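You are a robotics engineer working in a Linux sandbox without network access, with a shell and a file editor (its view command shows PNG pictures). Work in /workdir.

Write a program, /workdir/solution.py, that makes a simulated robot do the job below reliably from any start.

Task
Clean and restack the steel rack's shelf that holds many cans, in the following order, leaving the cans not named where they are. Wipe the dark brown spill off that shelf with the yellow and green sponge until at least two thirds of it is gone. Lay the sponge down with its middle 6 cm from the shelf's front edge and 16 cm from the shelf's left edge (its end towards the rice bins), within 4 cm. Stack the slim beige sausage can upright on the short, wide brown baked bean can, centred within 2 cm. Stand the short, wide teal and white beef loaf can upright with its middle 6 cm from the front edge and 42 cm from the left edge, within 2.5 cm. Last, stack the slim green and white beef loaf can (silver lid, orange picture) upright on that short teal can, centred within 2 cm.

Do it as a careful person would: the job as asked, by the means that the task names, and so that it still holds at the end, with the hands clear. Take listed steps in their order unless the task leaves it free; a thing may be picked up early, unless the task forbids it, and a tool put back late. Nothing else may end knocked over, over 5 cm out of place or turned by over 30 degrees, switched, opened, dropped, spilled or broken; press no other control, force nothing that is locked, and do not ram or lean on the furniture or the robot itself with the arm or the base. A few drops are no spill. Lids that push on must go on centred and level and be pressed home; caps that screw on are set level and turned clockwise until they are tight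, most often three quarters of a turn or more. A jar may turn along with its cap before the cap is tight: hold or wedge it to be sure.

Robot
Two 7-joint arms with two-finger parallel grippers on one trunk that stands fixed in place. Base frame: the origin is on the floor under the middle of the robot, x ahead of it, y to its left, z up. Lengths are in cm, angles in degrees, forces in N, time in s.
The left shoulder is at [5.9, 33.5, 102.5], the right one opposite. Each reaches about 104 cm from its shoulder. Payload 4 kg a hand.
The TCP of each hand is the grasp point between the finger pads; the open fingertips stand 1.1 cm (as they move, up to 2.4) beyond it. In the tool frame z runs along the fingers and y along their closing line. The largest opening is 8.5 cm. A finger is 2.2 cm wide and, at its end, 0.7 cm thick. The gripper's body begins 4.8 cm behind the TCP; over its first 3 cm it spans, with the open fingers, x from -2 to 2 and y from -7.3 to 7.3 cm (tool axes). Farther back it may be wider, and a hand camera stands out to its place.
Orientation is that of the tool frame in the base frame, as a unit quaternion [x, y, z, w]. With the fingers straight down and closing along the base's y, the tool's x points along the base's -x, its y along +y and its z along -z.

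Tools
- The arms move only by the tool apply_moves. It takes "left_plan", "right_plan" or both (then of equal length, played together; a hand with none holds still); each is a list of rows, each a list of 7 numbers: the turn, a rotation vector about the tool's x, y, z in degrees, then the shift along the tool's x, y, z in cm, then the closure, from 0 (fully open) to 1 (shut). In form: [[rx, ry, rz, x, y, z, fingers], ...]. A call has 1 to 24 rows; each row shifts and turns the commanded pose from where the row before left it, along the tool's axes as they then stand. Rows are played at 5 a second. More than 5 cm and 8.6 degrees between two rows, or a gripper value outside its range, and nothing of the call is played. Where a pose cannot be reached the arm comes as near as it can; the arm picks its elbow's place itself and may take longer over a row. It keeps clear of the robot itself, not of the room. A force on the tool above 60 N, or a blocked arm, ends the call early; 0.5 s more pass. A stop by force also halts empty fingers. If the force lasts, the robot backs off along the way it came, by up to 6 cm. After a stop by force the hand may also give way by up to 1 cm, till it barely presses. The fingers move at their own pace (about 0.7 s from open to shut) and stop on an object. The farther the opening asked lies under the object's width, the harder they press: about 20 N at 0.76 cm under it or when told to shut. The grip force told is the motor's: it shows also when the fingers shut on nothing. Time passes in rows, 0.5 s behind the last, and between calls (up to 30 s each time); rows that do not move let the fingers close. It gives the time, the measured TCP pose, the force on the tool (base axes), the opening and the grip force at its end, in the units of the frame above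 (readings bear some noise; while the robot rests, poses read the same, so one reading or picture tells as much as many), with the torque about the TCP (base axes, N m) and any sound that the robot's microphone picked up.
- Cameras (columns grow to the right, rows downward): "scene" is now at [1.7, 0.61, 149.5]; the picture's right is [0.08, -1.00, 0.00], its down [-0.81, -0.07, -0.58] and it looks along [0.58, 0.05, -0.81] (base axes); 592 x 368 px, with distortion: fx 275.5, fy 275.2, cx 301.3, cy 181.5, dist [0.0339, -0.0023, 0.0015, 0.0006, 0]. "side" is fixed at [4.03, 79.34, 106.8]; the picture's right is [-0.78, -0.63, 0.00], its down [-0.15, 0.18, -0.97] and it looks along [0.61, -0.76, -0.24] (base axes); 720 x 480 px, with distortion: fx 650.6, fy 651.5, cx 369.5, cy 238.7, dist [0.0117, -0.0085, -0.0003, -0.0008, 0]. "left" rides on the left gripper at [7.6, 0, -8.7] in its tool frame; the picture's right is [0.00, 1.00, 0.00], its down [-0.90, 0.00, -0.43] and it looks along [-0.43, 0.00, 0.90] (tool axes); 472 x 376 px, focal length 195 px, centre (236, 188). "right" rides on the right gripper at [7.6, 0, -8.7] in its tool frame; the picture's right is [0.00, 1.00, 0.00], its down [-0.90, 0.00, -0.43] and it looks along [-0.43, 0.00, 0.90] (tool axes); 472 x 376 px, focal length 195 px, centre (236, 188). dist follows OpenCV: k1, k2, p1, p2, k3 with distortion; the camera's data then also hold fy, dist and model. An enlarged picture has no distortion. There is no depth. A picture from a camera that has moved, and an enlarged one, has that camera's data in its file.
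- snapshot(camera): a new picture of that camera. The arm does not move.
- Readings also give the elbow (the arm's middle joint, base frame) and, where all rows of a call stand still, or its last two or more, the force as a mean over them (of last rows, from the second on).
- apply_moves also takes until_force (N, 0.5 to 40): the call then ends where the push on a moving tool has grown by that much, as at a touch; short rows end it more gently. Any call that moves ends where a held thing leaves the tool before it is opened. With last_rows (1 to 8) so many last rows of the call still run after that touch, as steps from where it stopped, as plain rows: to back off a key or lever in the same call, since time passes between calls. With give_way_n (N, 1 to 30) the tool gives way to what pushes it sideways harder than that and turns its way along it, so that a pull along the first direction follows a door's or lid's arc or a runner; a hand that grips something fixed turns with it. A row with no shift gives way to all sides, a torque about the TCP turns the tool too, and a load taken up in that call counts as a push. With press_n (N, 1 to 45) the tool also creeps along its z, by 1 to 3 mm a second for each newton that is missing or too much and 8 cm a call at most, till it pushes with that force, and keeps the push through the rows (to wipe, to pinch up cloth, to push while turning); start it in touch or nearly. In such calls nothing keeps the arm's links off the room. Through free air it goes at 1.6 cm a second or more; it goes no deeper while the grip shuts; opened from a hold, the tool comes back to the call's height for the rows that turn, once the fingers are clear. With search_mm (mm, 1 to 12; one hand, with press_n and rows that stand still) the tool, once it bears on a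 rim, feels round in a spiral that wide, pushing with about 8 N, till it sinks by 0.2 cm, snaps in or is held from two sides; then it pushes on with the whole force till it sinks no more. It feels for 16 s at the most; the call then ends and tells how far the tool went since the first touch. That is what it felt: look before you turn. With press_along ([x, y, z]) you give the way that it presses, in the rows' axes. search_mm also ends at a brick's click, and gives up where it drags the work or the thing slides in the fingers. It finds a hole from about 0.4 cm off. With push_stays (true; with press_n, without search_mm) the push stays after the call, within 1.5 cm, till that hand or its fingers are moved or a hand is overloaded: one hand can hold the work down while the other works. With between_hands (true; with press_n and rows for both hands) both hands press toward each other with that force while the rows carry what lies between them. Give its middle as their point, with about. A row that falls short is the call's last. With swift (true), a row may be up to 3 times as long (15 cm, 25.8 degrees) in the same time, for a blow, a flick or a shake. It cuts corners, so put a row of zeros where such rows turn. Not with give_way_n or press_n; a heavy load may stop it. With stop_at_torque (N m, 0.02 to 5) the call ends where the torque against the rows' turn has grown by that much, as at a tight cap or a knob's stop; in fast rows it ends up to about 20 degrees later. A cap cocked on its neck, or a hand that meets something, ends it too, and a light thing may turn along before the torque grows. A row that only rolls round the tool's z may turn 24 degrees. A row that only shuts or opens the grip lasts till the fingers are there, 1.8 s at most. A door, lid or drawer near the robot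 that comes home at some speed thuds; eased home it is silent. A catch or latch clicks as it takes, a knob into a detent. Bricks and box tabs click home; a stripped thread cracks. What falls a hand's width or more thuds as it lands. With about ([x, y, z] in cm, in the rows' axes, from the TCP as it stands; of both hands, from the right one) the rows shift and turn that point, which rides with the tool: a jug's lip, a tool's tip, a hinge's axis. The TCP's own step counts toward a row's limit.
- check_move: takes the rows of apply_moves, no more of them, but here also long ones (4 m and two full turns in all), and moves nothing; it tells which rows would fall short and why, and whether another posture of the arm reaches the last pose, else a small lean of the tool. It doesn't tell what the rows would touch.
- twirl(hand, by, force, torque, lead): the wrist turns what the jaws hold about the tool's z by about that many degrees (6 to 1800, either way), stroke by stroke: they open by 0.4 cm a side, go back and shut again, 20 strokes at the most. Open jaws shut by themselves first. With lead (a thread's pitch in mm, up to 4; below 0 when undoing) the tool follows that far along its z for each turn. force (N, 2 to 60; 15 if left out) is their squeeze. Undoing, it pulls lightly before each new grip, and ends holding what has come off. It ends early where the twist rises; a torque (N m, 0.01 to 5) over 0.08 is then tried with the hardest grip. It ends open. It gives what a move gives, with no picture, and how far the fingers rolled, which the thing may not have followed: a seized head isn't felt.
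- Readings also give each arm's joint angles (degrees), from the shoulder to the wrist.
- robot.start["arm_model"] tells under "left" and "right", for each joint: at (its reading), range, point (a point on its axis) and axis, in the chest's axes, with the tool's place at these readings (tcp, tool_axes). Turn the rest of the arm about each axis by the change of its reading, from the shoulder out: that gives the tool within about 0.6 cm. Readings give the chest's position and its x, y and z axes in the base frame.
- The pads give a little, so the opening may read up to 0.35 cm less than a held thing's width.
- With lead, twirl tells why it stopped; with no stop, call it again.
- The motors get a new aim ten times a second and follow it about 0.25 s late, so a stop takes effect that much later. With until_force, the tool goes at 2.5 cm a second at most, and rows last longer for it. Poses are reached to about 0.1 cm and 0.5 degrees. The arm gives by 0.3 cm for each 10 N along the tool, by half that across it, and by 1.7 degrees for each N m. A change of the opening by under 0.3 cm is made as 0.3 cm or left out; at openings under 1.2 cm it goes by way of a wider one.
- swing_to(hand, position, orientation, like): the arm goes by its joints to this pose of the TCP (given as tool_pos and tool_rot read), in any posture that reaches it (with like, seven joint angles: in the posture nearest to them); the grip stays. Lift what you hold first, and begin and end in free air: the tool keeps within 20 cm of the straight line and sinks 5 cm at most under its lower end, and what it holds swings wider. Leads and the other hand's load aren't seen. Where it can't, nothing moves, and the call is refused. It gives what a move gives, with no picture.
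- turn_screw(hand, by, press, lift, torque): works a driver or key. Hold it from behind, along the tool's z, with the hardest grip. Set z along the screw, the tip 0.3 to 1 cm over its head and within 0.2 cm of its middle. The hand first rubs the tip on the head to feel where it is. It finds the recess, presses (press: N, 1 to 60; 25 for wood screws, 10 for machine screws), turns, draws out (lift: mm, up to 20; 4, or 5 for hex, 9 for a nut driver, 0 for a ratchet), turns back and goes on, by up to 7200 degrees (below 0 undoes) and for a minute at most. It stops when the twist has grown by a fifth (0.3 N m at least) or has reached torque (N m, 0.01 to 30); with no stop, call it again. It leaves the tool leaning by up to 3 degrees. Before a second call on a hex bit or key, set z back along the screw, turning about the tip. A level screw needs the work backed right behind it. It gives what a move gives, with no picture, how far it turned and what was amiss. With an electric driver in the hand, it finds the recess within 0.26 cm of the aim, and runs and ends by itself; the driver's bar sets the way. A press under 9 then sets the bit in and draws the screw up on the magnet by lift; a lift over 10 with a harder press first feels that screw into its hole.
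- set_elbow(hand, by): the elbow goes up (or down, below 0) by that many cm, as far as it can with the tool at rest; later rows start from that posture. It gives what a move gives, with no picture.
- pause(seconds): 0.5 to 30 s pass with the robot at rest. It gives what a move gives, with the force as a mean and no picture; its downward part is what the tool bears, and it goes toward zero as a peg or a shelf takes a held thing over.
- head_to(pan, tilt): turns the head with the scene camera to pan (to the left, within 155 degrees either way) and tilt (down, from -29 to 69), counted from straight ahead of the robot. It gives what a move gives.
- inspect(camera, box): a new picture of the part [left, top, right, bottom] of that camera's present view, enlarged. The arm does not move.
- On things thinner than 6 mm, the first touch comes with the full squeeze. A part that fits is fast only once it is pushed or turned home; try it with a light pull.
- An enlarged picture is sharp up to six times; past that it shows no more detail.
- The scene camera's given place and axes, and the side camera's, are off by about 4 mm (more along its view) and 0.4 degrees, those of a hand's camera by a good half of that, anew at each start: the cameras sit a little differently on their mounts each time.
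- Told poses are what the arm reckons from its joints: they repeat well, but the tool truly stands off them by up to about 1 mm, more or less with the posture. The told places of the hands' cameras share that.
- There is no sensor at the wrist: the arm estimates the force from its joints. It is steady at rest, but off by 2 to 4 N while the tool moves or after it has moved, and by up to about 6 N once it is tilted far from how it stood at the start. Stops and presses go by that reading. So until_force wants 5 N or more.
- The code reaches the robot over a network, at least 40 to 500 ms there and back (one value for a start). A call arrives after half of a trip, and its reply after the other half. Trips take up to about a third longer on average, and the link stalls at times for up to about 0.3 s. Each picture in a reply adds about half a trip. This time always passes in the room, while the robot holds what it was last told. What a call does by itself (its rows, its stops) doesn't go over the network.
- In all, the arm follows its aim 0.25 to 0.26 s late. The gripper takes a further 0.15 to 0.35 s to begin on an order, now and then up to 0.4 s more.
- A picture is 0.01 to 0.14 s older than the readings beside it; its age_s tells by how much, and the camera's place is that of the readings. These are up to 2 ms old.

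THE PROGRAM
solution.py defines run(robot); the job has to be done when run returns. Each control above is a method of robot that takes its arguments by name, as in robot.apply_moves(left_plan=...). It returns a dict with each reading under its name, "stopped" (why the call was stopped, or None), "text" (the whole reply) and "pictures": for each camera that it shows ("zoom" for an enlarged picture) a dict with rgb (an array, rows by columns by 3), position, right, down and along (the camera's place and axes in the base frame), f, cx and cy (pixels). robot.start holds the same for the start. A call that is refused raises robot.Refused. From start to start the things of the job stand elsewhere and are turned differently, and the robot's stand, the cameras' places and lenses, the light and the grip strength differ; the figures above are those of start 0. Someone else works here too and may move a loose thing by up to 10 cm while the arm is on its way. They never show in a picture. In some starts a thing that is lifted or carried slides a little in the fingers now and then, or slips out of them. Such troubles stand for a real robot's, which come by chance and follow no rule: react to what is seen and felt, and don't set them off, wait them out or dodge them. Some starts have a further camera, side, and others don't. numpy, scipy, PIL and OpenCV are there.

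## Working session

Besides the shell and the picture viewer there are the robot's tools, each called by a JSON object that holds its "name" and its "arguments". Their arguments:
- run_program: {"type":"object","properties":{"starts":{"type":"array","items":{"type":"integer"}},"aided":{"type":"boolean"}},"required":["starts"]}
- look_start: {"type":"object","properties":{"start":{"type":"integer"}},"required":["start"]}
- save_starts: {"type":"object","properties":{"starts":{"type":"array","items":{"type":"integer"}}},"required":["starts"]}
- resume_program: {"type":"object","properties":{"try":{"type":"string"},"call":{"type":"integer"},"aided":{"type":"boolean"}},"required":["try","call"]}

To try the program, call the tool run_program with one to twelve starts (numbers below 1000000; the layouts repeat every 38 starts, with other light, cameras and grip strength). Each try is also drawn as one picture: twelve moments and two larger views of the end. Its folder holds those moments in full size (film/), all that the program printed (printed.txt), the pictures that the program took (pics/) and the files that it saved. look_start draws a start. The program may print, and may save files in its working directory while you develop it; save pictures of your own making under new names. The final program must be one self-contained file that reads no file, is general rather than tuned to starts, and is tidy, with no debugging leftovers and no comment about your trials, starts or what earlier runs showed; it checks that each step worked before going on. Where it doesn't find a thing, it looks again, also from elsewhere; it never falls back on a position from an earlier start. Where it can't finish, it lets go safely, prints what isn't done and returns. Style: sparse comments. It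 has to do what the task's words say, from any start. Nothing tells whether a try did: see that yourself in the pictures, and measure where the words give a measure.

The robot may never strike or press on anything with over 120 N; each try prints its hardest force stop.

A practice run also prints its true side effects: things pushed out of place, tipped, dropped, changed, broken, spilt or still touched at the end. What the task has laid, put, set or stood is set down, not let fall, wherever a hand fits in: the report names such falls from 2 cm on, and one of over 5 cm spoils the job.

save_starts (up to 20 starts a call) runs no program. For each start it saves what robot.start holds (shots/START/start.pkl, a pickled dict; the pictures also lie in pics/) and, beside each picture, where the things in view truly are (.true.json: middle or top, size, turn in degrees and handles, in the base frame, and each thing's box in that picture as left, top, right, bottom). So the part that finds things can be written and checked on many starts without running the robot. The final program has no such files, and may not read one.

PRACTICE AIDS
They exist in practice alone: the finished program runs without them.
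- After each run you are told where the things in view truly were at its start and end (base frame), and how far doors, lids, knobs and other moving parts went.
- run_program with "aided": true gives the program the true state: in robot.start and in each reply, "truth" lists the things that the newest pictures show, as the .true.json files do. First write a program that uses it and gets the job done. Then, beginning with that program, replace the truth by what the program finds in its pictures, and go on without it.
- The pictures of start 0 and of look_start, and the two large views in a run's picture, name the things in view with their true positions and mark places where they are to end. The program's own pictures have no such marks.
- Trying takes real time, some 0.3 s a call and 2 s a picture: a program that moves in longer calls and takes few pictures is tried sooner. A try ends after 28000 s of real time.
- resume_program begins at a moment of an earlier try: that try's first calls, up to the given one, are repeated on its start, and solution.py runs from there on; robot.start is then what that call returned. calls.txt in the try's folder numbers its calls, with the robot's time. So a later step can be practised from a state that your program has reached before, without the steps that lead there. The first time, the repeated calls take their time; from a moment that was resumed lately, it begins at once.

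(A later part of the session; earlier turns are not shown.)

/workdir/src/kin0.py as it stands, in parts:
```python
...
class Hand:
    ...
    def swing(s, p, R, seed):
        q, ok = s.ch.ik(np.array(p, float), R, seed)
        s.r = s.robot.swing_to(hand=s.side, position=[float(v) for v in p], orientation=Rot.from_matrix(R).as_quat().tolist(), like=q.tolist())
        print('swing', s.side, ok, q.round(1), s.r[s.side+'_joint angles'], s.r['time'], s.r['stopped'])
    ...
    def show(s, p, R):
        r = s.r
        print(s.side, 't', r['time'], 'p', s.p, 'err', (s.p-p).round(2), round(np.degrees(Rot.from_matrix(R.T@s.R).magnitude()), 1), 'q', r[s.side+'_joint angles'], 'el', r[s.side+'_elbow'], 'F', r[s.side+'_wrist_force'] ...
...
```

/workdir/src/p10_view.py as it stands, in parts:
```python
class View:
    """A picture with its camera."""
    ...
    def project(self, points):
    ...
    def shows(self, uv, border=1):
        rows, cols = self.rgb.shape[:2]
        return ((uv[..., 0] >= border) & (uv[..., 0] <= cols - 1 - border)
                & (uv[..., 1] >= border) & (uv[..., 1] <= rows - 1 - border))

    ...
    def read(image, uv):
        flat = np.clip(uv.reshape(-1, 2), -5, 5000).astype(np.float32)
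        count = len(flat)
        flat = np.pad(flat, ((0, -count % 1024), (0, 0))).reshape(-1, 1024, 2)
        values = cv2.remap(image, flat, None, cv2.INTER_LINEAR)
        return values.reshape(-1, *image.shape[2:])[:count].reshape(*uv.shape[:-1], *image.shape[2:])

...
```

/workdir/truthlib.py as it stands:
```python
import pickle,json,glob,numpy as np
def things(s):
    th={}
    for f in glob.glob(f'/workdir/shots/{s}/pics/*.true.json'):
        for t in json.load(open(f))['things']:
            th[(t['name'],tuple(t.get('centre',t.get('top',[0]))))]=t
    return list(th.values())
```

View /workdir/v/a.png

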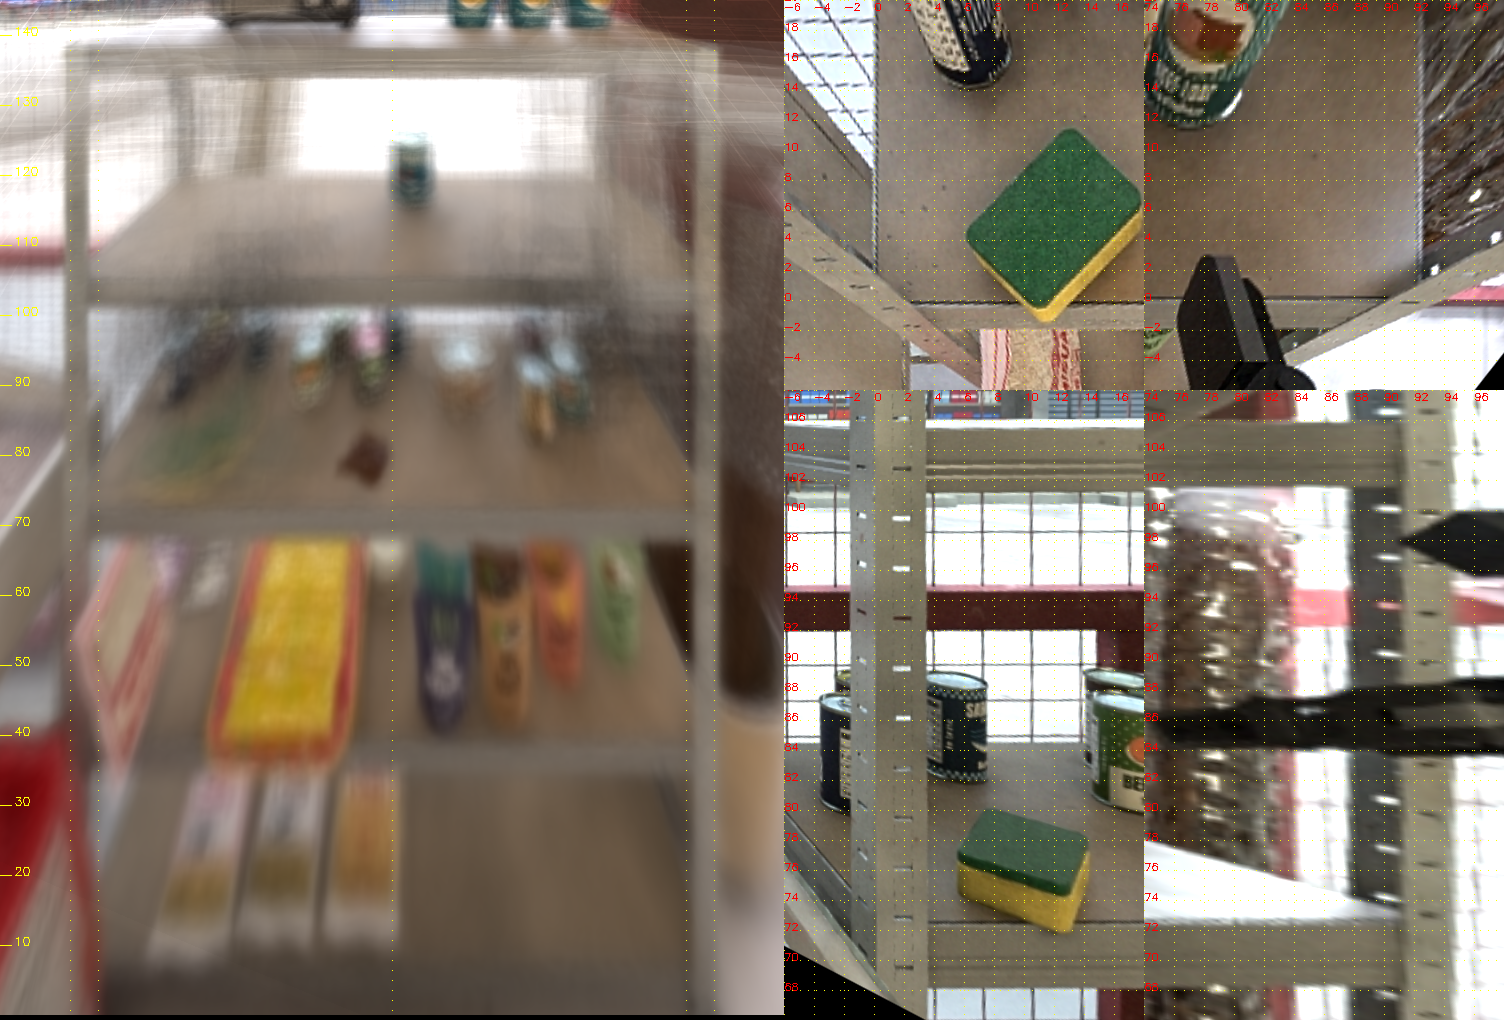

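```bash
cd /workdir; cat > src/p00_head.py <<'E'
"""Wipe the can shelf of the steel rack and restack its cans. Lengths in cm, angles in degrees."""
import itertools
from collections import namedtuple
from dataclasses import dataclass, field

import cv2
import numpy as np
from scipy.optimize import minimize
from scipy.spatial.transform import Rotation

UP = np.array([0.0, 0.0, 1.0])

SHELF_HEIGHT, SHELF_WIDTH, SHELF_DEPTH = 72.2, 92.0, 30.0
SHELF_PITCH, BEAM, POST = 33.0, 4.4, 3.0
SPONGE_LENGTH, SPONGE_WIDTH, SPONGE_HEIGHT = 9.6, 6.6, 3.2

# Places are (distance from the front edge, distance from the left edge).
SPONGE_PLACE = (6.0, 16.0)
TEAL_PLACE = (6.0, 42.0)


class Failed(Exception):
    """A step could not be carried out."""


def unit(vector):
    return vector / (np.linalg.norm(vector, axis=-1, keepdims=True) + 1e-9)


def level(heading):
    return np.array([np.cos(np.radians(heading)), np.sin(np.radians(heading)), 0.0])


def turn_about(axis, degrees):
    return Rotation.from_rotvec(np.radians(degrees) * np.asarray(axis)).as_matrix()


def apart(a, b):
    """Horizontal distance."""
    return float(np.hypot(*(np.asarray(a) - b)[:2]))


def climb(score, start, steps, rounds=4):
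    """Pattern search for the highest score; score takes a batch of parameter rows."""
    best, steps = np.array(start, float), np.array(steps, float)
    pattern = np.array(list(itertools.product((0, -1, 1), repeat=len(best))))
    for _ in range(rounds):
        for _ in range(4):
            values = score(best + pattern * steps)
            pick = int(np.argmax(values))
            best = best + pattern[pick] * steps
            if pick == 0:
                break
        steps = steps / 2
    return best, float(values[pick])

E
cat >> src/p10_view.py <<'E'

    def edge_map(self, blur):
        """Locally normalised colour gradients, as vectors at twice their angle."""
        if not self.edge_maps:
            image = cv2.GaussianBlur(16 * np.sqrt(self.rgb + 6), (0, 0), 0.8)
            gx, gy = (cv2.Scharr(image, cv2.CV_32F, *order) / 32 for order in ((1, 0), (0, 1)))
            xx, yy, xy = (gx * gx).mean(2), (gy * gy).mean(2), (gx * gy).mean(2)
            size = np.sqrt(xx + yy) + 1e-3
            scale = 0.6 * size + 0.6 * cv2.GaussianBlur(size, (0, 0), 3) + 1.0
            self.edge_maps[0] = np.dstack([xx - yy, 2 * xy]) / (size * scale)[..., None]
        if blur not in self.edge_maps:
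            self.edge_maps[blur] = cv2.GaussianBlur(self.edge_maps[0], (0, 0), blur)
        return self.edge_maps[blur]

    def edges(self, points, tangents, blur=0):
        """How well picture edges run along the tangents at these points, and which points show."""
        uv = self.project(points)
        run = unit(self.project(points + 0.05 * tangents) - uv)
        found = self.read(self.edge_map(blur), uv)
        match = (found[..., 0] * (run[..., 1] ** 2 - run[..., 0] ** 2)
                 - found[..., 1] * 2 * run[..., 0] * run[..., 1])
        shown = self.shows(uv, 2)
        return match * shown, shown

E
cat > src/p20_shelf.py <<'E'

class Shelf:
    """The can shelf, given by its front left corner and its turn."""

    def __init__(self, x, y, yaw=0.0, z=SHELF_HEIGHT):
        self.corner, self.yaw, self.z = np.array([x, y, z], float), yaw, z
        self.axes = np.array([level(yaw), level(yaw - 90), UP])

    def point(self, depth, across, height=0.0):
        return self.corner + np.stack(np.broadcast_arrays(depth, across, height), -1) @ self.axes

    def local(self, points):
        return (np.asarray(points) - self.corner) @ self.axes.T


def rack_outline(levels, spacing):
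    """Points on the rack's long edges and their directions, in the shelf's axes."""
    low, high = min(levels) * SHELF_PITCH - 10, max(max(levels), 0.8) * SHELF_PITCH
    lines = [((-0.3, across, low), (-0.3, across, high))
             for across in (-0.3, POST, SHELF_WIDTH - POST, SHELF_WIDTH + 0.3)]
    for top in np.array(levels) * SHELF_PITCH:
        lines += [((0, POST, z), (0, SHELF_WIDTH - POST, z)) for z in (top, top - BEAM)]
        if 0 <= top <= SHELF_PITCH:
            lines += [((POST, across, top), (SHELF_DEPTH - POST, across, top)) for across in (0, SHELF_WIDTH)]
            lines.append(((SHELF_DEPTH, POST, top), (SHELF_DEPTH, SHELF_WIDTH - POST, top)))
    points, tangents = [], []
    for a, b in np.array(lines):
        count = int(np.linalg.norm(b - a) / spacing) + 1
        points.append(np.linspace(a, b, count))
        tangents.append(np.tile(unit(b - a), (count, 1)))
    return np.vstack(points), np.vstack(tangents)


def rack_match(views, outline, poses, blur):
    shelves = [Shelf(*pose) for pose in poses]
    axes = np.array([shelf.axes for shelf in shelves])
    points = np.array([shelf.corner for shelf in shelves])[:, None] + outline[0] @ axes
    return np.mean([view.edges(points, outline[1] @ axes, blur)[0].mean(1) for view in views], 0)


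def find_shelf(views):
    """Search head pictures for the rack; gives the can shelf and how well it matches."""
    poses = np.array(list(itertools.product(np.arange(40, 85, 1.5), np.arange(25, 75, 1.5), (-8, -4, 0, 4, 8))))
    coarse = rack_match(views, rack_outline((-1, 0, 1, 2), 8), poses, 2.0)
    outline = rack_outline((-1, 0, 1, 2), 2)
    fits = [climb(lambda rows: rack_match(views, outline, rows, 0.7), poses[i], (0.8, 0.8, 1.0))
            for i in np.argsort(-coarse)[:25]]
    pose, match = max(fits, key=lambda fit: fit[1])
    return Shelf(*pose), match


def refine_shelf(views, shelf):
    """Fit the shelf to close pictures."""
    outline = rack_outline((0,), 1)
    nudges = np.arange(-3, 3.1, 0.5)
    poses = np.array([(shelf.corner[0] + x, shelf.corner[1] + y, shelf.yaw + yaw, shelf.z)
                      for x, y, yaw in itertools.product(nudges, nudges, (-1.2, 0, 1.2))])
    coarse = rack_match(views, outline, poses, 2.0)
    fits = [climb(lambda rows: rack_match(views, outline, rows, 1.0), poses[i], (0.3, 0.3, 0.3, 0.2), 3)
            for i in np.argsort(-coarse)[:3]]
    pose, match = max(fits, key=lambda fit: fit[1])
    return Shelf(*pose), match

E
cat > t_shelf.py <<'E'
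from truthlib import *
import time
for f in ('p00_head','p10_view','p20_shelf'): exec(open(f'src/{f}.py').read())
for s in range(40):
    d=pickle.load(open(f'shots/{s}/start.pkl','rb')); v=View(d['pictures']['scene'])
    top=[t for t in things(s) if t['name']=='rack can shelf'][0]['top']; F=top[0]-15; L=top[1]+46
    t=time.time(); sh,m=find_shelf([v])
    print(s,'%.1f %.1f %.1f  %.3f'%(sh.corner[0]-F,sh.corner[1]-L,sh.yaw,m),end=' | ' if s%4<3 else '\n')
print(time.time()-t)
E
python3 t_shelf.py
```

```text
0 1.3 -0.2 -0.6  0.406 | 1 0.2 0.3 -0.5  0.430 | 2 -0.9 0.1 0.1  0.459 | 3 -0.3 -0.6 0.2  0.382
4 0.5 0.1 0.2  0.394 | 5 -0.5 -0.5 -0.1  0.531 | 6 1.0 0.6 -0.6  0.393 | 7 -0.2 0.3 0.1  0.521
8 2.6 -0.4 -2.0  0.378 | 9 0.6 0.3 -0.8  0.453 | 10 0.1 -0.5 0.1  0.438 | 11 -0.2 -0.1 0.2  0.400
12 -0.7 -0.9 -0.2  0.379 | 13 1.9 2.9 -1.1  0.313 | 14 -0.8 -0.2 0.4  0.456 | 15 0.2 0.4 -0.4  0.476
16 0.2 0.1 0.2  0.433 | 17 1.6 -0.7 -0.4  0.372 | 18 0.3 0.1 -0.4  0.456 | 19 -0.7 0.7 0.1  0.415
20 -0.5 -0.3 0.4  0.377 | 21 -0.1 0.3 -0.2  0.408 | 22 0.4 0.7 -0.5  0.457 | 23 1.2 -0.0 0.5  0.378
24 1.8 -0.4 -0.2  0.365 | 25 1.8 -0.5 -0.4  0.363 | 26 -0.1 0.8 -0.4  0.474 | 27 0.1 0.9 -0.5  0.460
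28 0.7 -0.3 -0.1  0.417 | 29 -0.6 -0.5 0.0  0.429 | 30 1.0 0.4 0.0  0.392 | 31 0.0 0.3 -0.4  0.454
32 -1.0 -1.2 0.4  0.488 | 33 -0.7 -0.1 0.6  0.499 | 34 -0.9 -0.0 0.1  0.403 | 35 0.2 0.0 -0.4  0.410
36 0.4 0.3 -0.2  0.510 | 37 1.7 -1.6 -0.5  0.348 | 38 0.2 -0.4 0.1  0.385 | 39 -0.3 0.0 -0.8  0.450
0.6708619594573975
```

```bash
cd /workdir; cat > src/p40_arm.py <<'E'

class Pose(namedtuple("Pose", "p R")):
    """A place of the TCP and the tool's axes, as columns."""

    @staticmethod
    def aimed(position, heading, pitch):
        """Fingers along the heading and pitched down, camera on top."""
        ahead, dip = level(heading), np.radians(pitch)
        z = ahead * np.cos(dip) - UP * np.sin(dip)
        x = ahead * np.sin(dip) + UP * np.cos(dip)
        return Pose(np.array(position, float), np.column_stack([x, level(heading - 90), z]))

    @property
    def heading(self):
        return float(np.degrees(np.arctan2(self.R[0, 1], -self.R[1, 1])))

    @property
    def pitch(self):
        return float(np.degrees(np.arctan2(-self.R[2, 2], self.R[2, 0])))

    def shifted(self, shift):
        return Pose(self.p + shift, self.R)

    def turned(self, rotation, about):
        return Pose(about + rotation @ (self.p - about), rotation @ self.R)

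    def backed(self, back, lift=0.0):
        return self.shifted(lift * UP - back * level(self.heading))

    def place(self, points):
        return self.p + np.asarray(points) @ self.R.T

    def gap(self, other):
        cosine = (np.trace(self.R.T @ other.R) - 1) / 2
        return np.linalg.norm(other.p - self.p), np.degrees(np.arccos(np.clip(cosine, -1, 1)))

    def towards(self, other, shares):
        twist = Rotation.from_matrix(self.R.T @ other.R).as_rotvec()
        turns = Rotation.from_rotvec(np.outer(shares, twist)).as_matrix()
        return [Pose(self.p + share * (other.p - self.p), self.R @ turn) for share, turn in zip(shares, turns)]


def sweep(waypoints, step, turn):
    """Poses along the waypoints, without the first."""
    poses = []
    for a, b in zip(waypoints, waypoints[1:]):
        distance, angle = a.gap(b)
        count = int(max(distance / step, angle / turn)) + 1
        poses += a.towards(b, np.arange(1, count + 1) / count)
    return poses


FULL_OPENING = 8.5
HAND_LENGTH = 31.0


def fingertip(opening):
    return float(np.interp(opening, (0, 3.4, 5.9, 7.25, 8.5), (2.4, 2.25, 1.85, 1.5, 1.1)))


def hand_balls(opening):
    """The hand as rows of (x, y, z, radius) in the tool frame."""
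    tip, half = fingertip(opening), opening / 2
    balls = [(0, 0, z, 4.0) for z in (-13, -15.5, -18, -21, -24)]
    balls += [(0, 0, -28, 5.2), (0, 0, -HAND_LENGTH, 5.2), (0, 0, -6.9, 2.1), (5.6, 0, -15.2, 1.9)]
    for side in (-1, 1):
        balls += [(x, side * (half + 0.65), tip - z, 0.65) for x in (-0.55, 0.55) for z in (0.55, 1.5, 2.4, 3.3)]
        balls += [(0, side * y, z, 1.35) for y, z in np.linspace((half + 1.85, tip - 5), (5.4, -8.7), 4)]
        balls += [(x, side * y, z, 0.8) for x in (-1.2, 1.2) for y, z in ((1, -5.6), (half / 2 + 1, tip - 6.4))]
        balls += [(-4.4, side * 0.8, z, 1.45) for z in (-9.1, -11.3)]
        balls += [(0, side * (half + 1.3), tip - 4.6, 1.3), (0, side * 2.3, -8, 2.1), (side * 2.6, 0, -10.8, 1.3),
                  (8.1, side, -10.1, 2.2), (5.6, side * 3, -15.2, 1.9)]
    return np.array(balls, float)


class Stopped(Failed):
    """A move ended before its goal."""


class Arm:
    """One arm: its kinematics, its latest readings and its moves."""

    def __init__(self, robot, side):
        self.robot, self.side, self.reply = robot, side, robot.start
        self.sign = 1 if side == "left" else -1
        self.asked_opening = FULL_OPENING
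        self.load = np.zeros((0, 4))
        model = robot.start["arm_model"][side]
        chest, axes = np.array(robot.start["chest position"]), np.array(robot.start["chest axes"])
        self.zero, self.limits = np.array(model["at"]), np.array(model["range"])
        self.pivots = np.array(model["point"]) @ axes + chest
        self.axles = unit(np.array(model["axis"]) @ axes)
        self.rest = Pose(np.array(model["tcp"]) @ axes + chest, (np.array(model["tool_axes"]) @ axes).T)
        self.shoulder = self.pivots[1]

    def reading(self, name):
        return np.array(self.reply[f"{self.side}_{name}"], float)

    @property
    def pose(self):
        return Pose(self.reading("tool_pos"), Rotation.from_quat(self.reading("tool_rot")).as_matrix())

    @property
    def joints(self):
        return self.reading("joint angles")

    @property
    def opening(self):
        return float(self.reading("opening"))

    def forward(self, joints):
        turns = Rotation.from_rotvec(self.axles * np.radians(joints - self.zero)[:, None]).as_matrix()
        rotation, shift, pivots, axles = np.eye(3), np.zeros(3), [], []
        for turn, pivot, axle in zip(turns, self.pivots, self.axles):
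            pivots.append(rotation @ pivot + shift)
            axles.append(rotation @ axle)
            rotation = rotation @ turn
            shift = pivots[-1] - rotation @ pivot
        return Pose(rotation @ self.rest.p + shift, rotation @ self.rest.R), np.array(pivots), np.array(axles)

    def follow(self, joints, poses):
        """Last joint angles and link balls of the least motion through the poses; None if out of reach."""
        links = []
        now, pivots, axles = self.forward(joints)
        low = np.minimum(self.limits[:, 0] + (10, 5, 10, 12, 45, 4, 10), joints - 0.5)
        high = np.maximum(self.limits[:, 1] - (10, 5, 10, 1.5, 45, 4, 10), joints + 0.5)
        for pose in poses:
            for _ in range(6):
                spin = pose.R @ now.R.T
                error = np.r_[pose.p - now.p, 15 * (spin - spin.T)[(2, 0, 1), (1, 2, 0)]]
                if error @ error < 0.02:
                    break
                jacobian = np.vstack([np.cross(axles, now.p - pivots).T, 30 * axles.T])
                joints = joints + np.degrees(jacobian.T @ np.linalg.solve(jacobian @ jacobian.T + np.eye(6), error))
                now, pivots, axles = self.forward(joints)
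            else:
                return None
            if (joints < low).any() or (joints > high).any():
                return None
            links.append(self.link_balls(pivots))
        return joints, np.vstack(links)

    @staticmethod
    def link_balls(pivots):
        centres = np.vstack([np.linspace(pivots[5], pivots[3], 8), np.linspace(pivots[3], pivots[1], 8)[1:4]])
        return np.column_stack([centres, np.linspace(4.8, 6.2, len(centres))])

    def balls(self, loaded=True):
        """The arm as it stands, in the base frame."""
        hand = np.vstack([hand_balls(self.opening), self.load]) if loaded else hand_balls(self.opening)
        hand[:, :3] = self.pose.place(hand[:, :3])
        return np.vstack([hand, self.link_balls(self.forward(self.joints)[1])])

    def play(self, rows, **options):
        closure = float(np.clip(1 - self.asked_opening / FULL_OPENING, 0, 1))
        rows = [[*map(float, row), closure] for row in rows]
        for first in range(0, len(rows), 24):
            self.reply = self.robot.apply_moves(**{f"{self.side}_plan": rows[first:first + 24]}, **options)
            if self.reply["stopped"]:
                break
        return self.reply["stopped"]

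    @staticmethod
    def rows(waypoints, speed):
        poses = waypoints[:1] + sweep(waypoints, speed / 5, np.clip(speed / 2, 3, 8))
        return [[*Rotation.from_matrix(a.R.T @ b.R).as_rotvec(degrees=True), *(a.R.T @ (b.p - a.p))]
                for a, b in zip(poses, poses[1:])]

    def move(self, *waypoints, speed=15.0, within=0.6, **options):
        """Go through the waypoints at that many cm a second and make sure of arriving."""
        for _ in range(3):
            stopped = self.play(self.rows([self.pose, *waypoints], speed), **options)
            if stopped:
                raise Stopped(stopped)
            waypoints, speed = waypoints[-1:], min(speed, 5.0)
            distance, angle = self.pose.gap(waypoints[0])
            if distance < within and angle < 2.5:
                return
            if distance > 2.5:
                break
        if distance > 0.8 or angle > 4:
            raise Stopped(f"the {self.side} arm fell {distance:.1f} cm short")

    def touch_down(self, distance, speed=1.0, force=6.0):
        """Sink until something is felt; tells whether it was."""
        return bool(self.play(self.rows([self.pose, self.pose.shifted(-distance * UP)], speed), until_force=force))

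    def set_opening(self, opening):
        self.asked_opening = opening
        self.play([[0] * 6] * 2)

    def wait(self, seconds=0.5):
        self.reply = self.robot.pause(seconds=seconds)

E
cat > src/p45_space.py <<'E'

def rack_boxes():
    """The rack and the furniture beside it as (low, high) corners in the shelf's axes, with margins."""
    boxes = [((-0.3, 0, -BEAM - 60), (SHELF_DEPTH, SHELF_WIDTH, 0.2)),
             ((SHELF_DEPTH, -20, -70), (60, 120, 100)),
             ((-90, -80, -70), (40, 0, 11)),
             ((-6, SHELF_WIDTH, -70), (40, 130, 60)),
             ((-90, SHELF_WIDTH + 8, -70), (0, 160, 20))]
    boxes += [((-1.2, 0, top - BEAM - 1.0), (SHELF_DEPTH, SHELF_WIDTH, top + 1.5))
              for top in (SHELF_PITCH, 2 * SHELF_PITCH)]
    boxes += [((depth - 1.3, across - 1, -70), (depth + POST + 1, across + POST + 1, 100))
              for depth in (0, SHELF_DEPTH - POST) for across in (0, SHELF_WIDTH - POST)]
    return np.array(boxes, float)


def box_distance(points, low, high):
    outside = np.maximum(low - points, points - high)
    return np.linalg.norm(np.maximum(outside, 0), axis=-1) + np.minimum(outside.max(-1), 0)


class Space:
    """The room that one arm has, with a given opening and load, among the given things."""

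    BOXES = rack_boxes()

    def __init__(self, arm, other, shelf, things, opening=None, load=None, margin=0.0):
        self.arm, self.shelf, self.things, self.margin = arm, shelf, things, margin
        self.hand = np.vstack([hand_balls(arm.opening if opening is None else opening),
                               arm.load if load is None else load])
        columns = [(*arm.shoulder[:2], z, 6.0) for z in range(78, 106, 5)]
        neck = [(-2, 0, z, 8.0) for z in range(80, 156, 8)]
        self.robot = np.vstack([other.balls() + (0, 0, 0, 2.5), columns, neck])

    def room(self, centres, radii):
        """Clearance of each group of balls; the shelf's own top counts only when it is nearly touched."""
        local = self.shelf.local(centres)
        gaps = [(box_distance(local, low, high) - radii).min(-1) - self.margin for low, high in self.BOXES]
        gaps[0] = 5 * gaps[0]
        gaps += [(thing.distance(centres) - radii).min(-1) - 0.2 for thing in self.things]
        flat, reach = centres.reshape(-1, 3), self.robot[:, 3] + 8
        near = self.robot[box_distance(self.robot[:, :3], flat.min(0), flat.max(0)) < reach]
        if len(near):
            between = (cdist(flat, near[:, :3]) - near[:, 3]).min(1).reshape(centres.shape[:-1])
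            gaps.append((between - radii).min(-1))
        return np.min(gaps, 0)

    def clearance(self, poses):
        return self.room(np.array([pose.place(self.hand[:, :3]) for pose in poses]), self.hand[:, 3])

    def within_reach(self, pose):
        return 25.5 < np.linalg.norm(pose.p - HAND_LENGTH * pose.R[:, 2] - self.arm.shoulder) < 72

    def passable(self, joints, waypoints):
        """The joint angles at the end if the way is free and in reach, else None."""
        if not all(map(self.within_reach, waypoints[1:])):
            return None
        gaps = self.clearance(waypoints[:1] + sweep(waypoints, 1.2, 3.5))
        if gaps.min() < min(0, gaps[0] - 0.1):
            return None
        followed = self.arm.follow(joints, sweep(waypoints, 3, 6))
        if followed is None or self.room(followed[1][:, :3], followed[1][:, 3]) < -self.margin:
            return None
        return followed[0]

    def detours(self, start, goal, tries):
        def drawn_out(pose, depth, height):
            now = self.shelf.local(pose.p)
            return Pose(self.shelf.point(min(now[0], depth), now[1], max(now[2], height)), pose.R)

        yield []
        middle = start.towards(goal, [0.5])[0]
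        for depth, height in ((8, 0), (5, 0), (30, 12), (5, 12), (30, 16), (0, 0), (-4, 0), (-4, 14), (-9, 14)):
            first, mid, last = (drawn_out(pose, depth, height) for pose in (start, middle, goal))
            yield from ([mid], [first], [last], [first, last])
        random = np.random.default_rng(0)
        for _ in range(tries):
            shares = np.sort(random.uniform(0, 1, random.integers(1, 3)))
            yield [Pose.aimed(pose.p + random.normal((-2, 0, 2), (5, 7, 4)),
                              pose.heading + random.normal(0, 20), pose.pitch + random.normal(5, 12))
                   for pose in start.towards(goal, shares)]

    def route(self, joints, start, goal, tries=150):
        """Waypoints from start to goal and the joint angles there, or None."""
        if not self.within_reach(goal) or self.clearance([goal])[0] < 0:
            return None
        for via in self.detours(start, goal, tries):
            if via and self.clearance(via).min() < 0:
                continue
            end = self.passable(joints, [start, *via, goal])
            if end is not None:
                return [*via, goal], end
        return None

E
sed -i 's/from scipy.optimize import minimize/from scipy.spatial.distance import cdist/' src/p00_head.py
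cat > mock.py <<'E'
"""kinematic stand-in for the robot"""
import pickle,numpy as np
from truthlib import things
class Mock:
    class Refused(Exception): pass
    def __init__(s,seed,G):
        s.G=G; s.start=pickle.load(open(f'/workdir/shots/{seed}/start.pkl','rb')); s.start['truth']=things(seed)
        s.state={k:v for k,v in s.start.items() if k!='pictures'}; s.arms={k:G['Arm'](s,k) for k in('left','right')}; s.calls=0; s.hook=None; s.log=[]
    def apply_moves(s,left_plan=None,right_plan=None,**kw):
        G=s.G; Rotation=G['Rotation']; s.calls+=1; s.state['stopped']=None
        for side,plan in (('left',left_plan),('right',right_plan)):
            if not plan: continue
            assert len(plan)<=24
            a=s.arms[side]; a.reply=s.state; pose=a.pose; q=a.joints
            for row in plan:
                assert np.linalg.norm(row[3:6])<=5 and (np.linalg.norm(row[:3])<=8.6 or (np.linalg.norm(row[:2])<1e-6 and abs(row[2])<=24)),row
                pose=G['Pose'](pose.p+pose.R@row[3:6],pose.R@Rotation.from_rotvec(row[:3],degrees=True).as_matrix())
                for _ in range(8):
                    now,P,X=a.forward(q); e=np.r_[pose.p-now.p,30*Rotation.from_matrix(pose.R@now.R.T).as_rotvec()]
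                    if e@e<1e-4: break
                    J=np.vstack([np.cross(X,now.p-P).T,30*X.T]); q=np.clip(q+np.degrees(J.T@np.linalg.solve(J@J.T+np.eye(6),e)),*a.limits.T)
                now=a.forward(q)[0]
                s.state.update({side+'_tool_pos':now.p,side+'_tool_rot':Rotation.from_matrix(now.R).as_quat(),side+'_joint angles':q,side+'_opening':8.5*(1-row[6])})
                s.state['time']+=0.2
                if s.hook and s.hook(side,now,row,kw): break
            s.log.append((side,q))
        s.state['time']+=0.8
        return dict(s.state)
    def pause(s,seconds): s.state['time']+=seconds; return dict(s.state)
    def head_to(s,**k): return dict(s.state)
E
cat > t_plan.py <<'E'
import sys,time
from mock import *
for f in ('p00_head','p10_view','p20_shelf','p40_arm','p45_space'): exec(open(f'src/{f}.py').read())
np.set_printoptions(precision=0,suppress=True,linewidth=200)
for s in (11,7,0,10,1,4,5,19,35):
    R=Mock(s,globals()); top=[t for t in things(s) if t['name']=='rack can shelf'][0]['top']; sh=Shelf(top[0]-15,top[1]+46)
    A,B=Arm(R,'left'),Arm(R,'right'); print(s,sh.corner)
    for a,b in((A,B),(B,A)):
        x=min(sh.corner[0]-15,44)
        p=Pose(np.array([x,a.sign*32,a.pose.p[2]]),a.pose.R); p2=Pose(np.array([x,a.sign*32,90]),a.pose.R)
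        a.move(p,p2)
        roll=-np.sign(a.joints[6])*a.axles[6]@a.rest.R[:,2]; h=a.pose.heading
        r=h%360 if roll>0 else h%360-360
        a.play([[0,0,r/10,0,0,0]]*10); print('  ',a.joints,round(a.pose.heading))
    for a,b in((A,B),(B,A)):
        sp=Space(a,b,sh,[],margin=2)
        for l,h in (((22,0),(28,15),(36,25),(42,20),(42,0),(50,-10)) if a is A else ((70,0),(64,-15),(56,-25),(50,-20),(50,0))):
            g=Pose.aimed(sh.point(-5,l,12),h,35); t=time.time(); r=sp.route(a.joints,a.pose,g)
            print('    ',a.side,l,h,r and (len(r[0]),r[1]),round(time.time()-t,2)) if s in (11,7,0,5) else None
E
python3 t_plan.py
```

```text
11 [50. 50. 72.]
   [  9.  10.   9. 127.  -2.  43.   1.] 0
   [  3.  10.   1. 126.  -0.  43.  -1.] 0
     left 22 0 None 0.0
     left 28 15 None 0.0
     left 36 25 None 0.68
     left 42 20 (2, array([  83.,   46.,   24.,  122.,   78.,   39., -160.])) 0.22
     left 42 0 None 0.61
     left 50 -10 (2, array([ 67.,  43.,   5., 131., -56., -49.,   4.])) 0.72
     right 70 0 None 0.0
     right 64 -15 None 0.53
     right 56 -25 (2, array([  84.,   48.,   25.,  115.,   64.,   42., -149.])) 0.1
     right 50 -20 (2, array([  83.,   49.,   19.,  108.,   64.,   46., -145.])) 0.12
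     right 50 0 (3, array([  61.,   45.,   -9.,  124.,  105.,   57., -164.])) 0.35
7 [55. 45. 72.]
   [ 24.  17.  28. 119. -11.  46.  10.] 0
   [-10.  17. -14. 118.   6.  45.  -7.] 0
     left 22 0 None 0.0
     left 28 15 (3, array([ 83.,  53.,  48., 136., -38., -24., -33.])) 0.19
     left 36 25 (2, array([ 37.,  52., -31., 114., -88., -78.,  22.])) 0.51
     left 42 20 (3, array([  81.,   50.,   27.,  110.,   68.,   37., -144.])) 0.31
     left 42 0 (2, array([ 76.,  46.,  25., 126., -60., -34.,   1.])) 0.41
     left 50 -10 (2, array([ 80.,  48.,  28., 119., -53., -29.,   0.])) 0.45
     right 70 0 None 0.0
     right 64 -15 (3, array([ 74.,  48.,  38., 139., -43., -33., -25.])) 0.28
     right 56 -25 (2, array([  79.,   49.,   32.,  119.,   75.,   32., -154.])) 0.09
     right 50 -20 (2, array([  82.,   50.,   30.,  113.,   71.,   34., -148.])) 0.09
     right 50 0 (2, array([ 27.,  53., -42., 127., -63., -79.,  25.])) 0.31
0 [60. 50. 72.]
   [ -0.  20.  -2. 112.   1.  48.  -2.] 0
   [-10.  21. -14. 111.   7.  48.  -8.] 0
     left 22 0 None 0.0
     left 28 15 (1, array([ 75.,  58.,  58., 136.,  -3., -28., -61.])) 0.0
     left 36 25 (2, array([  76.,   52.,   41.,  118.,   82.,   22., -156.])) 0.25
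     left 42 20 (3, array([  81.,   54.,   42.,  113.,   73.,   22., -147.])) 0.2
     left 42 0 (1, array([ 84.,  58.,  56., 128.,  -2., -24., -58.])) 0.01
     left 50 -10 (1, array([ 84.,  56.,  51., 122.,  -4., -24., -50.])) 0.01
     right 70 0 (1, array([ 62.,  52.,  47., 141.,   1., -48., -45.])) 0.0
     right 64 -15 (3, array([ 83.,  58.,  55., 126., -30., -14., -39.])) 0.27
     right 56 -25 (1, array([  82.,   56.,   43.,  105.,   50.,   27., -128.])) 0.01
     right 50 -20 (1, array([  83.,   57.,   39.,   99.,   49.,   30., -124.])) 0.01
     right 50 0 (2, array([  64.,   47.,   15.,  115.,  112.,   36., -164.])) 0.31
10 [60. 45. 72.]
   [ 17.  21.  21. 112. -10.  49.   9.] 0
   [-16.  22. -23. 111.  11.  49. -13.] 0
1 [65. 45. 72.]
   [  5.  20.   6. 112.  -3.  48.   2.] 0
   [-19.  23. -26. 111.  13.  49. -15.] 0
4 [65. 55. 72.]
   [ -6.  21. -10. 111.   5.  48.  -6.] 0
   [ -2.  20.  -4. 112.   2.  48.  -3.] 0
5 [70. 50. 72.]
   [-19.  23. -27. 111.  14.  49. -16.] 0
   [  0.  20.  -2. 112.   1.  48.  -2.] 0
     left 22 0 (1, array([ 36.,  50.,  40., 128.,  14., -47., -38.])) 0.01
     left 28 15 (1, array([ 68.,  67.,  67., 120.,  28., -24., -91.])) 0.0
     left 36 25 (1, array([  66.,   56.,   42.,  104.,   71.,   18., -137.])) 0.0
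     left 42 20 (1, array([  67.,   56.,   38.,   99.,   69.,   21., -133.])) 0.01
     left 42 0 (1, array([ 75.,  65.,  62., 114.,  27., -23., -85.])) 0.01
     left 50 -10 (1, array([ 75.,  63.,  57., 108.,  24., -23., -76.])) 0.01
     right 70 0 (1, array([ 43.,  48.,  31., 124.,  -5., -37., -26.])) 0.0
     right 64 -15 (1, array([ 72.,  62.,  58., 111.,   5.,  -8., -70.])) 0.0
     right 56 -25 (1, array([ 75.,  65.,  53.,  92.,  20.,  22., -95.])) 0.01
     right 50 -20 (1, array([ 77.,  65.,  51.,  86.,  20.,  24., -94.])) 0.01
     right 50 0 (1, array([ 76.,  62.,  54., 103.,   4.,  -7., -64.])) 0.01
19 [70. 45. 72.]
   [  0.  20.  -1. 111.   1.  48.  -2.] 0
   [-13.  22. -19. 111.   9.  49. -11.] 0
35 [65. 45. 72.]
   [-20.  23. -28. 111.  14.  50. -16.] 0
   [-10.  21. -15. 111.   8.  48.  -9.] 0
```

```bash
cd /workdir; python3 - <<'E'
s=open('src/p40_arm.py').read()
a=s.index('    def follow(self'); b=s.index('    @staticmethod\n    def link_balls')
s=s[:a]+'''    def follow(self, joints, poses, swivels=None):
        """Last joint angles and link balls of the least motion through the poses; None if out of reach.

        With swivels, the third joint is held at those angles instead."""
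        links, joints = [], joints.copy()
        low = np.minimum(np.maximum(self.limits[:, 0] + 1.5, EASY_JOINTS[0]), joints - 0.5)
        high = np.maximum(np.minimum(self.limits[:, 1] - 1.5, EASY_JOINTS[1]), joints + 0.5)
        now, pivots, axles = self.forward(joints)
        for index, pose in enumerate(poses):
            if swivels is not None:
                joints[2] = swivels[index]
                now, pivots, axles = self.forward(joints)
            for _ in range(7):
                spin = pose.R @ now.R.T
                error = np.r_[pose.p - now.p, 15 * (spin - spin.T)[(2, 0, 1), (1, 2, 0)]]
                if error @ error < 0.02:
                    break
                jacobian = np.vstack([np.cross(axles, now.p - pivots).T, 30 * axles.T])
                jacobian[:, 2] *= swivels is None
                joints += np.degrees(jacobian.T @ np.linalg.solve(jacobian @ jacobian.T + np.eye(6), error))
                now, pivots, axles = self.forward(joints)
            else:
                return None
            if (joints < low).any() or (joints > high).any():
                return None
            links.append(self.link_balls(pivots))
        return joints, np.vstack(links)

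'''+s[b:]
s=s.replace('HAND_LENGTH = 31.0\n','''HAND_LENGTH = 31.0
# Within these angles the wrist stays bent upwards and does not flip.
EASY_JOINTS = np.array([(-100, 5, -100, 14, -130, -113, -165), (120, 110, 100, 143.5, 130, 25, 165)])
FOLDED_JOINTS = np.array([0.0, 12, 0, 126, 0, 42, 0])
''')
s=s.replace('''        self.shoulder = self.pivots[1]
''','''        self.shoulder = self.pivots[1]
        camera = View(robot.start["pictures"][side])
        self.lens, self.lens_axes = (camera.eye - self.pose.p) @ self.pose.R, camera.axes @ self.pose.R
        self.folded = True
''')
s=s.replace('''    def forward(self''','''    def bearing(self, point):
        return float(np.degrees(np.arctan2(*(point - self.shoulder)[1::-1])))

    def forward(self''')
s=s.replace('''    def touch_down(''','''    def swing(self, joints):
        pose = self.forward(joints)[0]
        self.reply = self.robot.swing_to(hand=self.side, position=pose.p.tolist(), like=joints.tolist(),
                                         orientation=Rotation.from_matrix(pose.R).as_quat().tolist())
        if self.reply["stopped"]:
            raise Stopped(self.reply["stopped"])

    def raise_elbow(self, joints):
        rise = self.forward(joints)[1][3, 2] - self.forward(self.joints)[1][3, 2]
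        if rise > 0.5:
            self.reply = self.robot.set_elbow(hand=self.side, by=float(rise))

    def touch_down(''')
open('src/p40_arm.py','w').write(s)
s=open('src/p45_space.py').read()
s=s.replace('''    def detours(''','''    def elbow_up(self, joints, pose):
        """The joint angles once the elbow has been raised as far as there is room."""
        for share in (0.0, 0.3, 0.6):
            followed = self.arm.follow(joints, [pose] * 12, np.linspace(1, share, 13)[1:] * joints[2])
            if followed is not None and self.room(followed[1][:, :3], followed[1][:, 3]) > 0.5 - self.margin:
                return followed[0]
        return joints

    def detours(''')
s=s.replace('''        for depth, height in ((8, 0)''','''        yield [Pose.aimed(middle.p, middle.heading, middle.pitch - 15)]
        for depth, height in ((8, 0)''')
open('src/p45_space.py','w').write(s)
E
cat > src/p25_things.py <<'E'

@dataclass(eq=False)
class Can:
    middle: np.ndarray
    radius: float
    height: float
    axis: np.ndarray = field(default_factory=UP.copy)
    name: str = ""
    match: float = 0.0

    @property
    def foot(self):
        return self.middle - self.axis * self.height / 2

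    @property
    def top(self):
        return self.middle + self.axis * self.height / 2

    def distance(self, points):
        offset = points - self.middle
        along = offset @ self.axis
        radial = np.sqrt(np.maximum((offset * offset).sum(-1) - along ** 2, 0)) - self.radius
        along = np.abs(along) - self.height / 2
        return np.hypot(np.maximum(radial, 0), np.maximum(along, 0)) + np.minimum(np.maximum(radial, along), 0)

    def outline(self):
        first = unit(np.cross(self.axis, (0.6, 0.64, 0.48)))
        angles = np.radians(np.arange(0, 360, 22.5))[:, None]
        ring = self.radius * (np.cos(angles) * first + np.sin(angles) * np.cross(self.axis, first))
        return np.vstack([centre + ring for centre in (self.foot, self.middle, self.top)])


@dataclass(eq=False)
class Sponge:
    middle: np.ndarray
    yaw: float
    size: tuple = (SPONGE_LENGTH, SPONGE_WIDTH, SPONGE_HEIGHT)

    def distance(self, points):
        half = np.array(self.size) / 2
        return box_distance((points - self.middle) @ turn_about(UP, self.yaw), -half, half)

    def outline(self):
        rim = [(x, y, z) for x in np.linspace(-1, 1, 5) for y in np.linspace(-1, 1, 4) for z in (-1, 1)
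               if max(abs(x), abs(y)) == 1]
        rim = np.array([(0.93 * x, 0.9 * y, z) if abs(x * y) == 1 else (x, y, z) for x, y, z in rim])
        return self.middle + rim * self.size / 2 @ turn_about(UP, self.yaw).T


def as_load(thing, pose):
    """A held thing as balls in the tool frame."""
    points = (thing.outline() - pose.p) @ pose.R
    return np.column_stack([points, np.zeros(len(points))])

E
cat > src/p50_mover.py <<'E'

class Mover:
    """Brings the two arms to and around the shelf."""

    def __init__(self, robot):
        self.robot = robot
        self.left, self.right = self.arms = Arm(robot, "left"), Arm(robot, "right")
        self.shelf, self.cans, self.sponge = None, [], None
        self.margin = 2.0

    def other(self, arm):
        return self.right if arm is self.left else self.left

    def things(self, without=()):
        return [thing for thing in (*self.cans, self.sponge) if thing is not None and thing not in without]

    def space(self, arm, without=(), opening=None, load=None, extra=()):
        return Space(arm, self.other(arm), self.shelf, [*self.things(without), *extra], opening, load, self.margin)

    def draw_back(self, arm):
        """Take a hanging hand back in front of its shoulder."""
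        home = arm.forward(FOLDED_JOINTS)[0].p
        arm.move(Pose(np.array([*home[:2], arm.pose.p[2]]), arm.pose.R), Pose(home, arm.pose.R), speed=20)

    def gate(self, arm):
        """Folded joint angles and the pose in front of the shelf that they unfold to, in one plane."""
        ahead = self.shelf.point(-7, SHELF_WIDTH / 2)[0] - arm.shoulder[0]
        inward = max(np.degrees(np.arccos(min(ahead / 54, 1))), 15)
        joints = FOLDED_JOINTS + (inward, 0, 0, 0, 0, 0, 0)
        position = arm.pivots[0] + 54 * level(-arm.sign * inward)
        return joints, Pose.aimed((*position[:2], self.shelf.z + 12), -arm.sign * inward, 30)

    def unfold(self, arm):
        if not arm.folded:
            return
        joints, ready = self.gate(arm)
        way = sweep([arm.forward(joints)[0], ready], 3, 6)
        if not self.other(arm).folded and self.space(arm).clearance(way).min() < 0.5:
            self.fold(self.other(arm))
        arm.swing(joints)
        arm.folded = False
        arm.move(ready, speed=20)

    def fold(self, arm):
        if arm.folded:
            return
        joints, ready = self.gate(arm)
        self.travel(arm, ready)
        arm.move(arm.forward(joints)[0], arm.forward(FOLDED_JOINTS)[0], speed=20)
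        arm.folded = True

    def drive(self, arm, waypoints, speed=18.0):
        """Take a planned way and raise the elbow at its end."""
        arm.move(*waypoints, speed=speed)
        arm.raise_elbow(self.space(arm).elbow_up(arm.joints, arm.pose))

    def travel(self, arm, goal):
        route = self.space(arm).route(arm.joints, arm.pose, goal, tries=600)
        if route is None:
            raise Failed(f"no free way for the {arm.side} arm")
        self.drive(arm, route[0])

    def viewpoints(self, arm, targets, blockers=(), deepest=2):
        """Poses from which the hand camera sees the target points, the best first."""
        centre = targets.mean(0)
        across = self.shelf.local(centre)[1]
        grid = itertools.product([depth for depth in (-13, -9, -5.5, -2, 2) if depth <= deepest],
                                 across + np.arange(-32, 33, 4), (10, 13), range(-60, 61, 12), (18, 26, 35))
        poses = [Pose.aimed(self.shelf.point(*place), heading, pitch) for *place, heading, pitch in grid]
        space = self.space(arm)
        poses = [pose for pose in poses if space.within_reach(pose, 1.5)]
        places, turns = np.array([pose.p for pose in poses]), np.array([pose.R for pose in poses])
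        eyes = places + turns @ arm.lens
        seen = (targets - eyes[:, None]) @ turns @ arm.lens_axes.T
        x, y = (seen[..., k] / np.maximum(seen[..., 2], 0.1) for k in (0, 1))
        outside = np.maximum(np.maximum(np.abs(x) - 1.1, np.maximum(-0.9 - y, y - 0.1)), 0).max(1)
        rays = eyes[:, None, None] + (targets - eyes[:, None])[:, :, None] * np.linspace(0.4, 0.95, 8)[:, None]
        blocked = np.zeros(seen.shape[:2], bool)
        for thing in blockers:
            blocked |= (thing.distance(rays) < 0).any(2)
        twist = np.array([abs(pose.heading - 0.7 * arm.bearing(pose.p)) for pose in poses])
        cost = (8 * outside + 3 * blocked.mean(1) + 0.05 * np.abs(np.linalg.norm(eyes - centre, axis=1) - 24)
                + 0.5 * np.abs(x.mean(1)) + (twist / 75) ** 2 + 0.005 * np.linalg.norm(places - arm.pose.p, axis=1))
        for index in np.argsort(cost):
            if outside[index] < 0.25 and space.clearance([poses[index]])[0] > 0.8:
                yield poses[index]

    def face(self, arm, targets, without=(), keep_off=None, deepest=2):
        """Point the hand camera at the targets, clear of the keep_off balls; tells whether it could."""
        self.unfold(arm)
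        space = self.space(arm)

        def clear(balls):
            return keep_off is None or (cdist(balls[:, :3], keep_off[:, :3])
                                        - balls[:, 3:] - keep_off[:, 3]).min() > 4

        poses = (pose for pose in self.viewpoints(arm, targets, self.things(without), deepest)
                 if clear(np.column_stack([pose.place(space.hand[:, :3]), space.hand[:, 3]])))
        for pose in itertools.islice(poses, 40):
            route = space.route(arm.joints, arm.pose, pose, tries=15)
            if route and clear(arm.link_balls(arm.forward(space.elbow_up(route[1], pose))[1])):
                self.drive(arm, route[0])
                return True
        return False

E
python3 - <<'E'
s=open('/workdir/src/p45_space.py').read()
s=s.replace('''    def within_reach(self, pose):
        return 25.5 < np.linalg.norm(pose.p - HAND_LENGTH * pose.R[:, 2] - self.arm.shoulder) < 72''','''    def within_reach(self, pose, spare=0.0):
        return 25.5 + spare < np.linalg.norm(pose.p - HAND_LENGTH * pose.R[:, 2] - self.arm.shoulder) < 72 - spare''')
open('/workdir/src/p45_space.py','w').write(s)
E
cat > src/x_survey.py <<'E'
import pickle, time
def brief(a): print(a.side, 't', round(a.reply['time'],1), a.pose.p.round(1), round(a.pose.heading), round(a.pose.pitch), 'q', a.joints.round(), 'F', a.reading('wrist_force'), a.opening, a.reading('grip_force'))
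def true_things(truth):
    cans=[Can(np.array(t['centre']),t['size'][0]/2,t['size'][2],name=t['name']) for t in truth if t['name'].endswith(' can') and 72<t['centre'][2]<100]
    sp=None
    for t in truth:
        if t['name']=='sponge':
            c = np.array(t['corners'])[:, :2]; e = c[1]-c[0]; e2 = c[2]-c[1]
            if np.hypot(*e2) > np.hypot(*e): e = e2
            sp=Sponge(np.array(t['centre']),(np.degrees(np.arctan2(e[1], e[0]))+90) % 180-90)
    return cans,sp
def survey(m, snap):
    for a in m.arms: m.draw_back(a)
    for a, spans in ((m.right, ((40,70),(64,93))), (m.left, ((24,54),(-1,30)))):
        m.fold(m.other(a))
        for span in spans:
            tg=np.array([m.shelf.point(d,l,z) for l in span for d,z in((0,0),(26,9))])
            assert m.face(a,tg,deepest=-5); brief(a); snap(a)
E
cat > t_plan.py <<'E'
import sys,time
from mock import *
for f in ('p00_head','p10_view','p20_shelf','p25_things','p40_arm','p45_space','p50_mover','x_survey'): exec(open(f'src/{f}.py').read())
np.set_printoptions(precision=0,suppress=True,linewidth=200)
for s in (11,7,0,5):
    R=Mock(s,globals()); top=[t for t in things(s) if t['name']=='rack can shelf'][0]['top']; m=Mover(R); m.shelf=Shelf(top[0]-15,top[1]+46)
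    t=time.time(); survey(m,lambda a:0); m.fold(m.left); print(s,time.time()-t)
E
cat >> mock.py <<'E'
    def put(s,side,q):
        now=s.arms[side].forward(q)[0]
        s.state.update({side+'_tool_pos':now.p,side+'_tool_rot':s.G['Rotation'].from_matrix(now.R).as_quat(),side+'_joint angles':q,'stopped':None}); s.state['time']+=2; s.calls+=1
        return dict(s.state)
    def swing_to(s,hand,position,orientation,like): return s.put(hand,np.array(like))
    def set_elbow(s,hand,by):
        a=s.arms[hand]; a.reply=s.state; q=a.joints; z=a.forward(q)[1][3,2]; pose=a.pose
        for q3 in np.linspace(q[2],0,30)[1:]:
            f=a.follow(q,[pose],[q3])
            if f is None: break
            q=f[0]
            if a.forward(q)[1][3,2]>z+by-0.2: break
        return s.put(hand,q)
E
python3 t_plan.py
```

```text
right t 12.2 [41. -5. 82.] 0 26 q [ 69.  55.  -8. 135. -71. -73.  -8.] F [0. 0. 0.] 8.5 0.0
right t 13.6 [ 41. -12.  82.] -12 26 q [ 67.  56.  -8. 138. -79. -72. -13.] F [0. 0. 0.] 8.5 0.0
left t 26.8 [41.  7. 85.] 0 35 q [ 68.  41.  -1. 139. -70. -56.   1.] F [0. 0. 0.] 8.5 0.2
left t 28.4 [41. 20. 82.] 24 26 q [ 70.  56.   1. 139. -85. -63. -17.] F [0. 0. 0.] 8.5 0.2
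11 0.8608400821685791
right t 11.4 [ 46. -10.  82.] 0 26 q [ 56.  57.  -7. 140. -57. -78. -12.] F [0. 0. 0.] 8.5 0.0
right t 13.0 [ 46. -18.  82.] -24 26 q [ 55.  55.  -8. 132. -82. -71.  -7.] F [0. 0. 0.] 8.5 0.0
left t 25.0 [46.  6. 82.] 0 26 q [ 61.  55.  -6. 134. -63. -72.  -6.] F [0. 0. 0.] 8.5 0.1
left t 26.4 [46. 14. 82.] 12 26 q [ 58.  56.  -6. 138. -69. -73. -12.] F [0. 0. 0.] 8.5 0.1
7 0.7101473808288574
right t 11.2 [51. -5. 82.] 0 26 q [ 54.  54.  -5. 128. -58. -69.   1.] F [0. 0. 0.] 8.5 0.0
right t 13.0 [ 51. -20.  85.] -12 35 q [ 39.  41.  -3. 140. -53. -57.   1.] F [0. 0. 0.] 8.5 0.0
left t 24.2 [51. 11. 82.] 0 26 q [ 47.  55.  -6. 137. -49. -75.  -7.] F [0. 0. 0.] 8.5 0.1
left t 25.6 [51. 20. 82.] 12 26 q [ 43.  56.  -4. 140. -54. -76. -12.] F [0. 0. 0.] 8.5 0.1
0 0.5404055118560791
right t 13.4 [61. -5. 82.] 0 26 q [ 43.  55.  -3. 117. -49. -60.   9.] F [0. 0. 0.] 8.5 0.0
right t 15.6 [ 61. -28.  82.] 0 26 q [ 14.  55.   6. 138.  -7. -76.  -8.] F [0. 0. 0.] 8.5 0.0
left t 25.6 [61. 11. 82.] 0 26 q [ 36.  54.  -3. 124. -40. -64.   3.] F [0. 0. 0.] 8.5 0.1
left t 27.8 [61. 36. 82.] 0 26 q [  2.  56.  10. 138.   7. -78.  -8.] F [0. 0. 0.] 8.5 0.1
5 0.5702886581420898
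```

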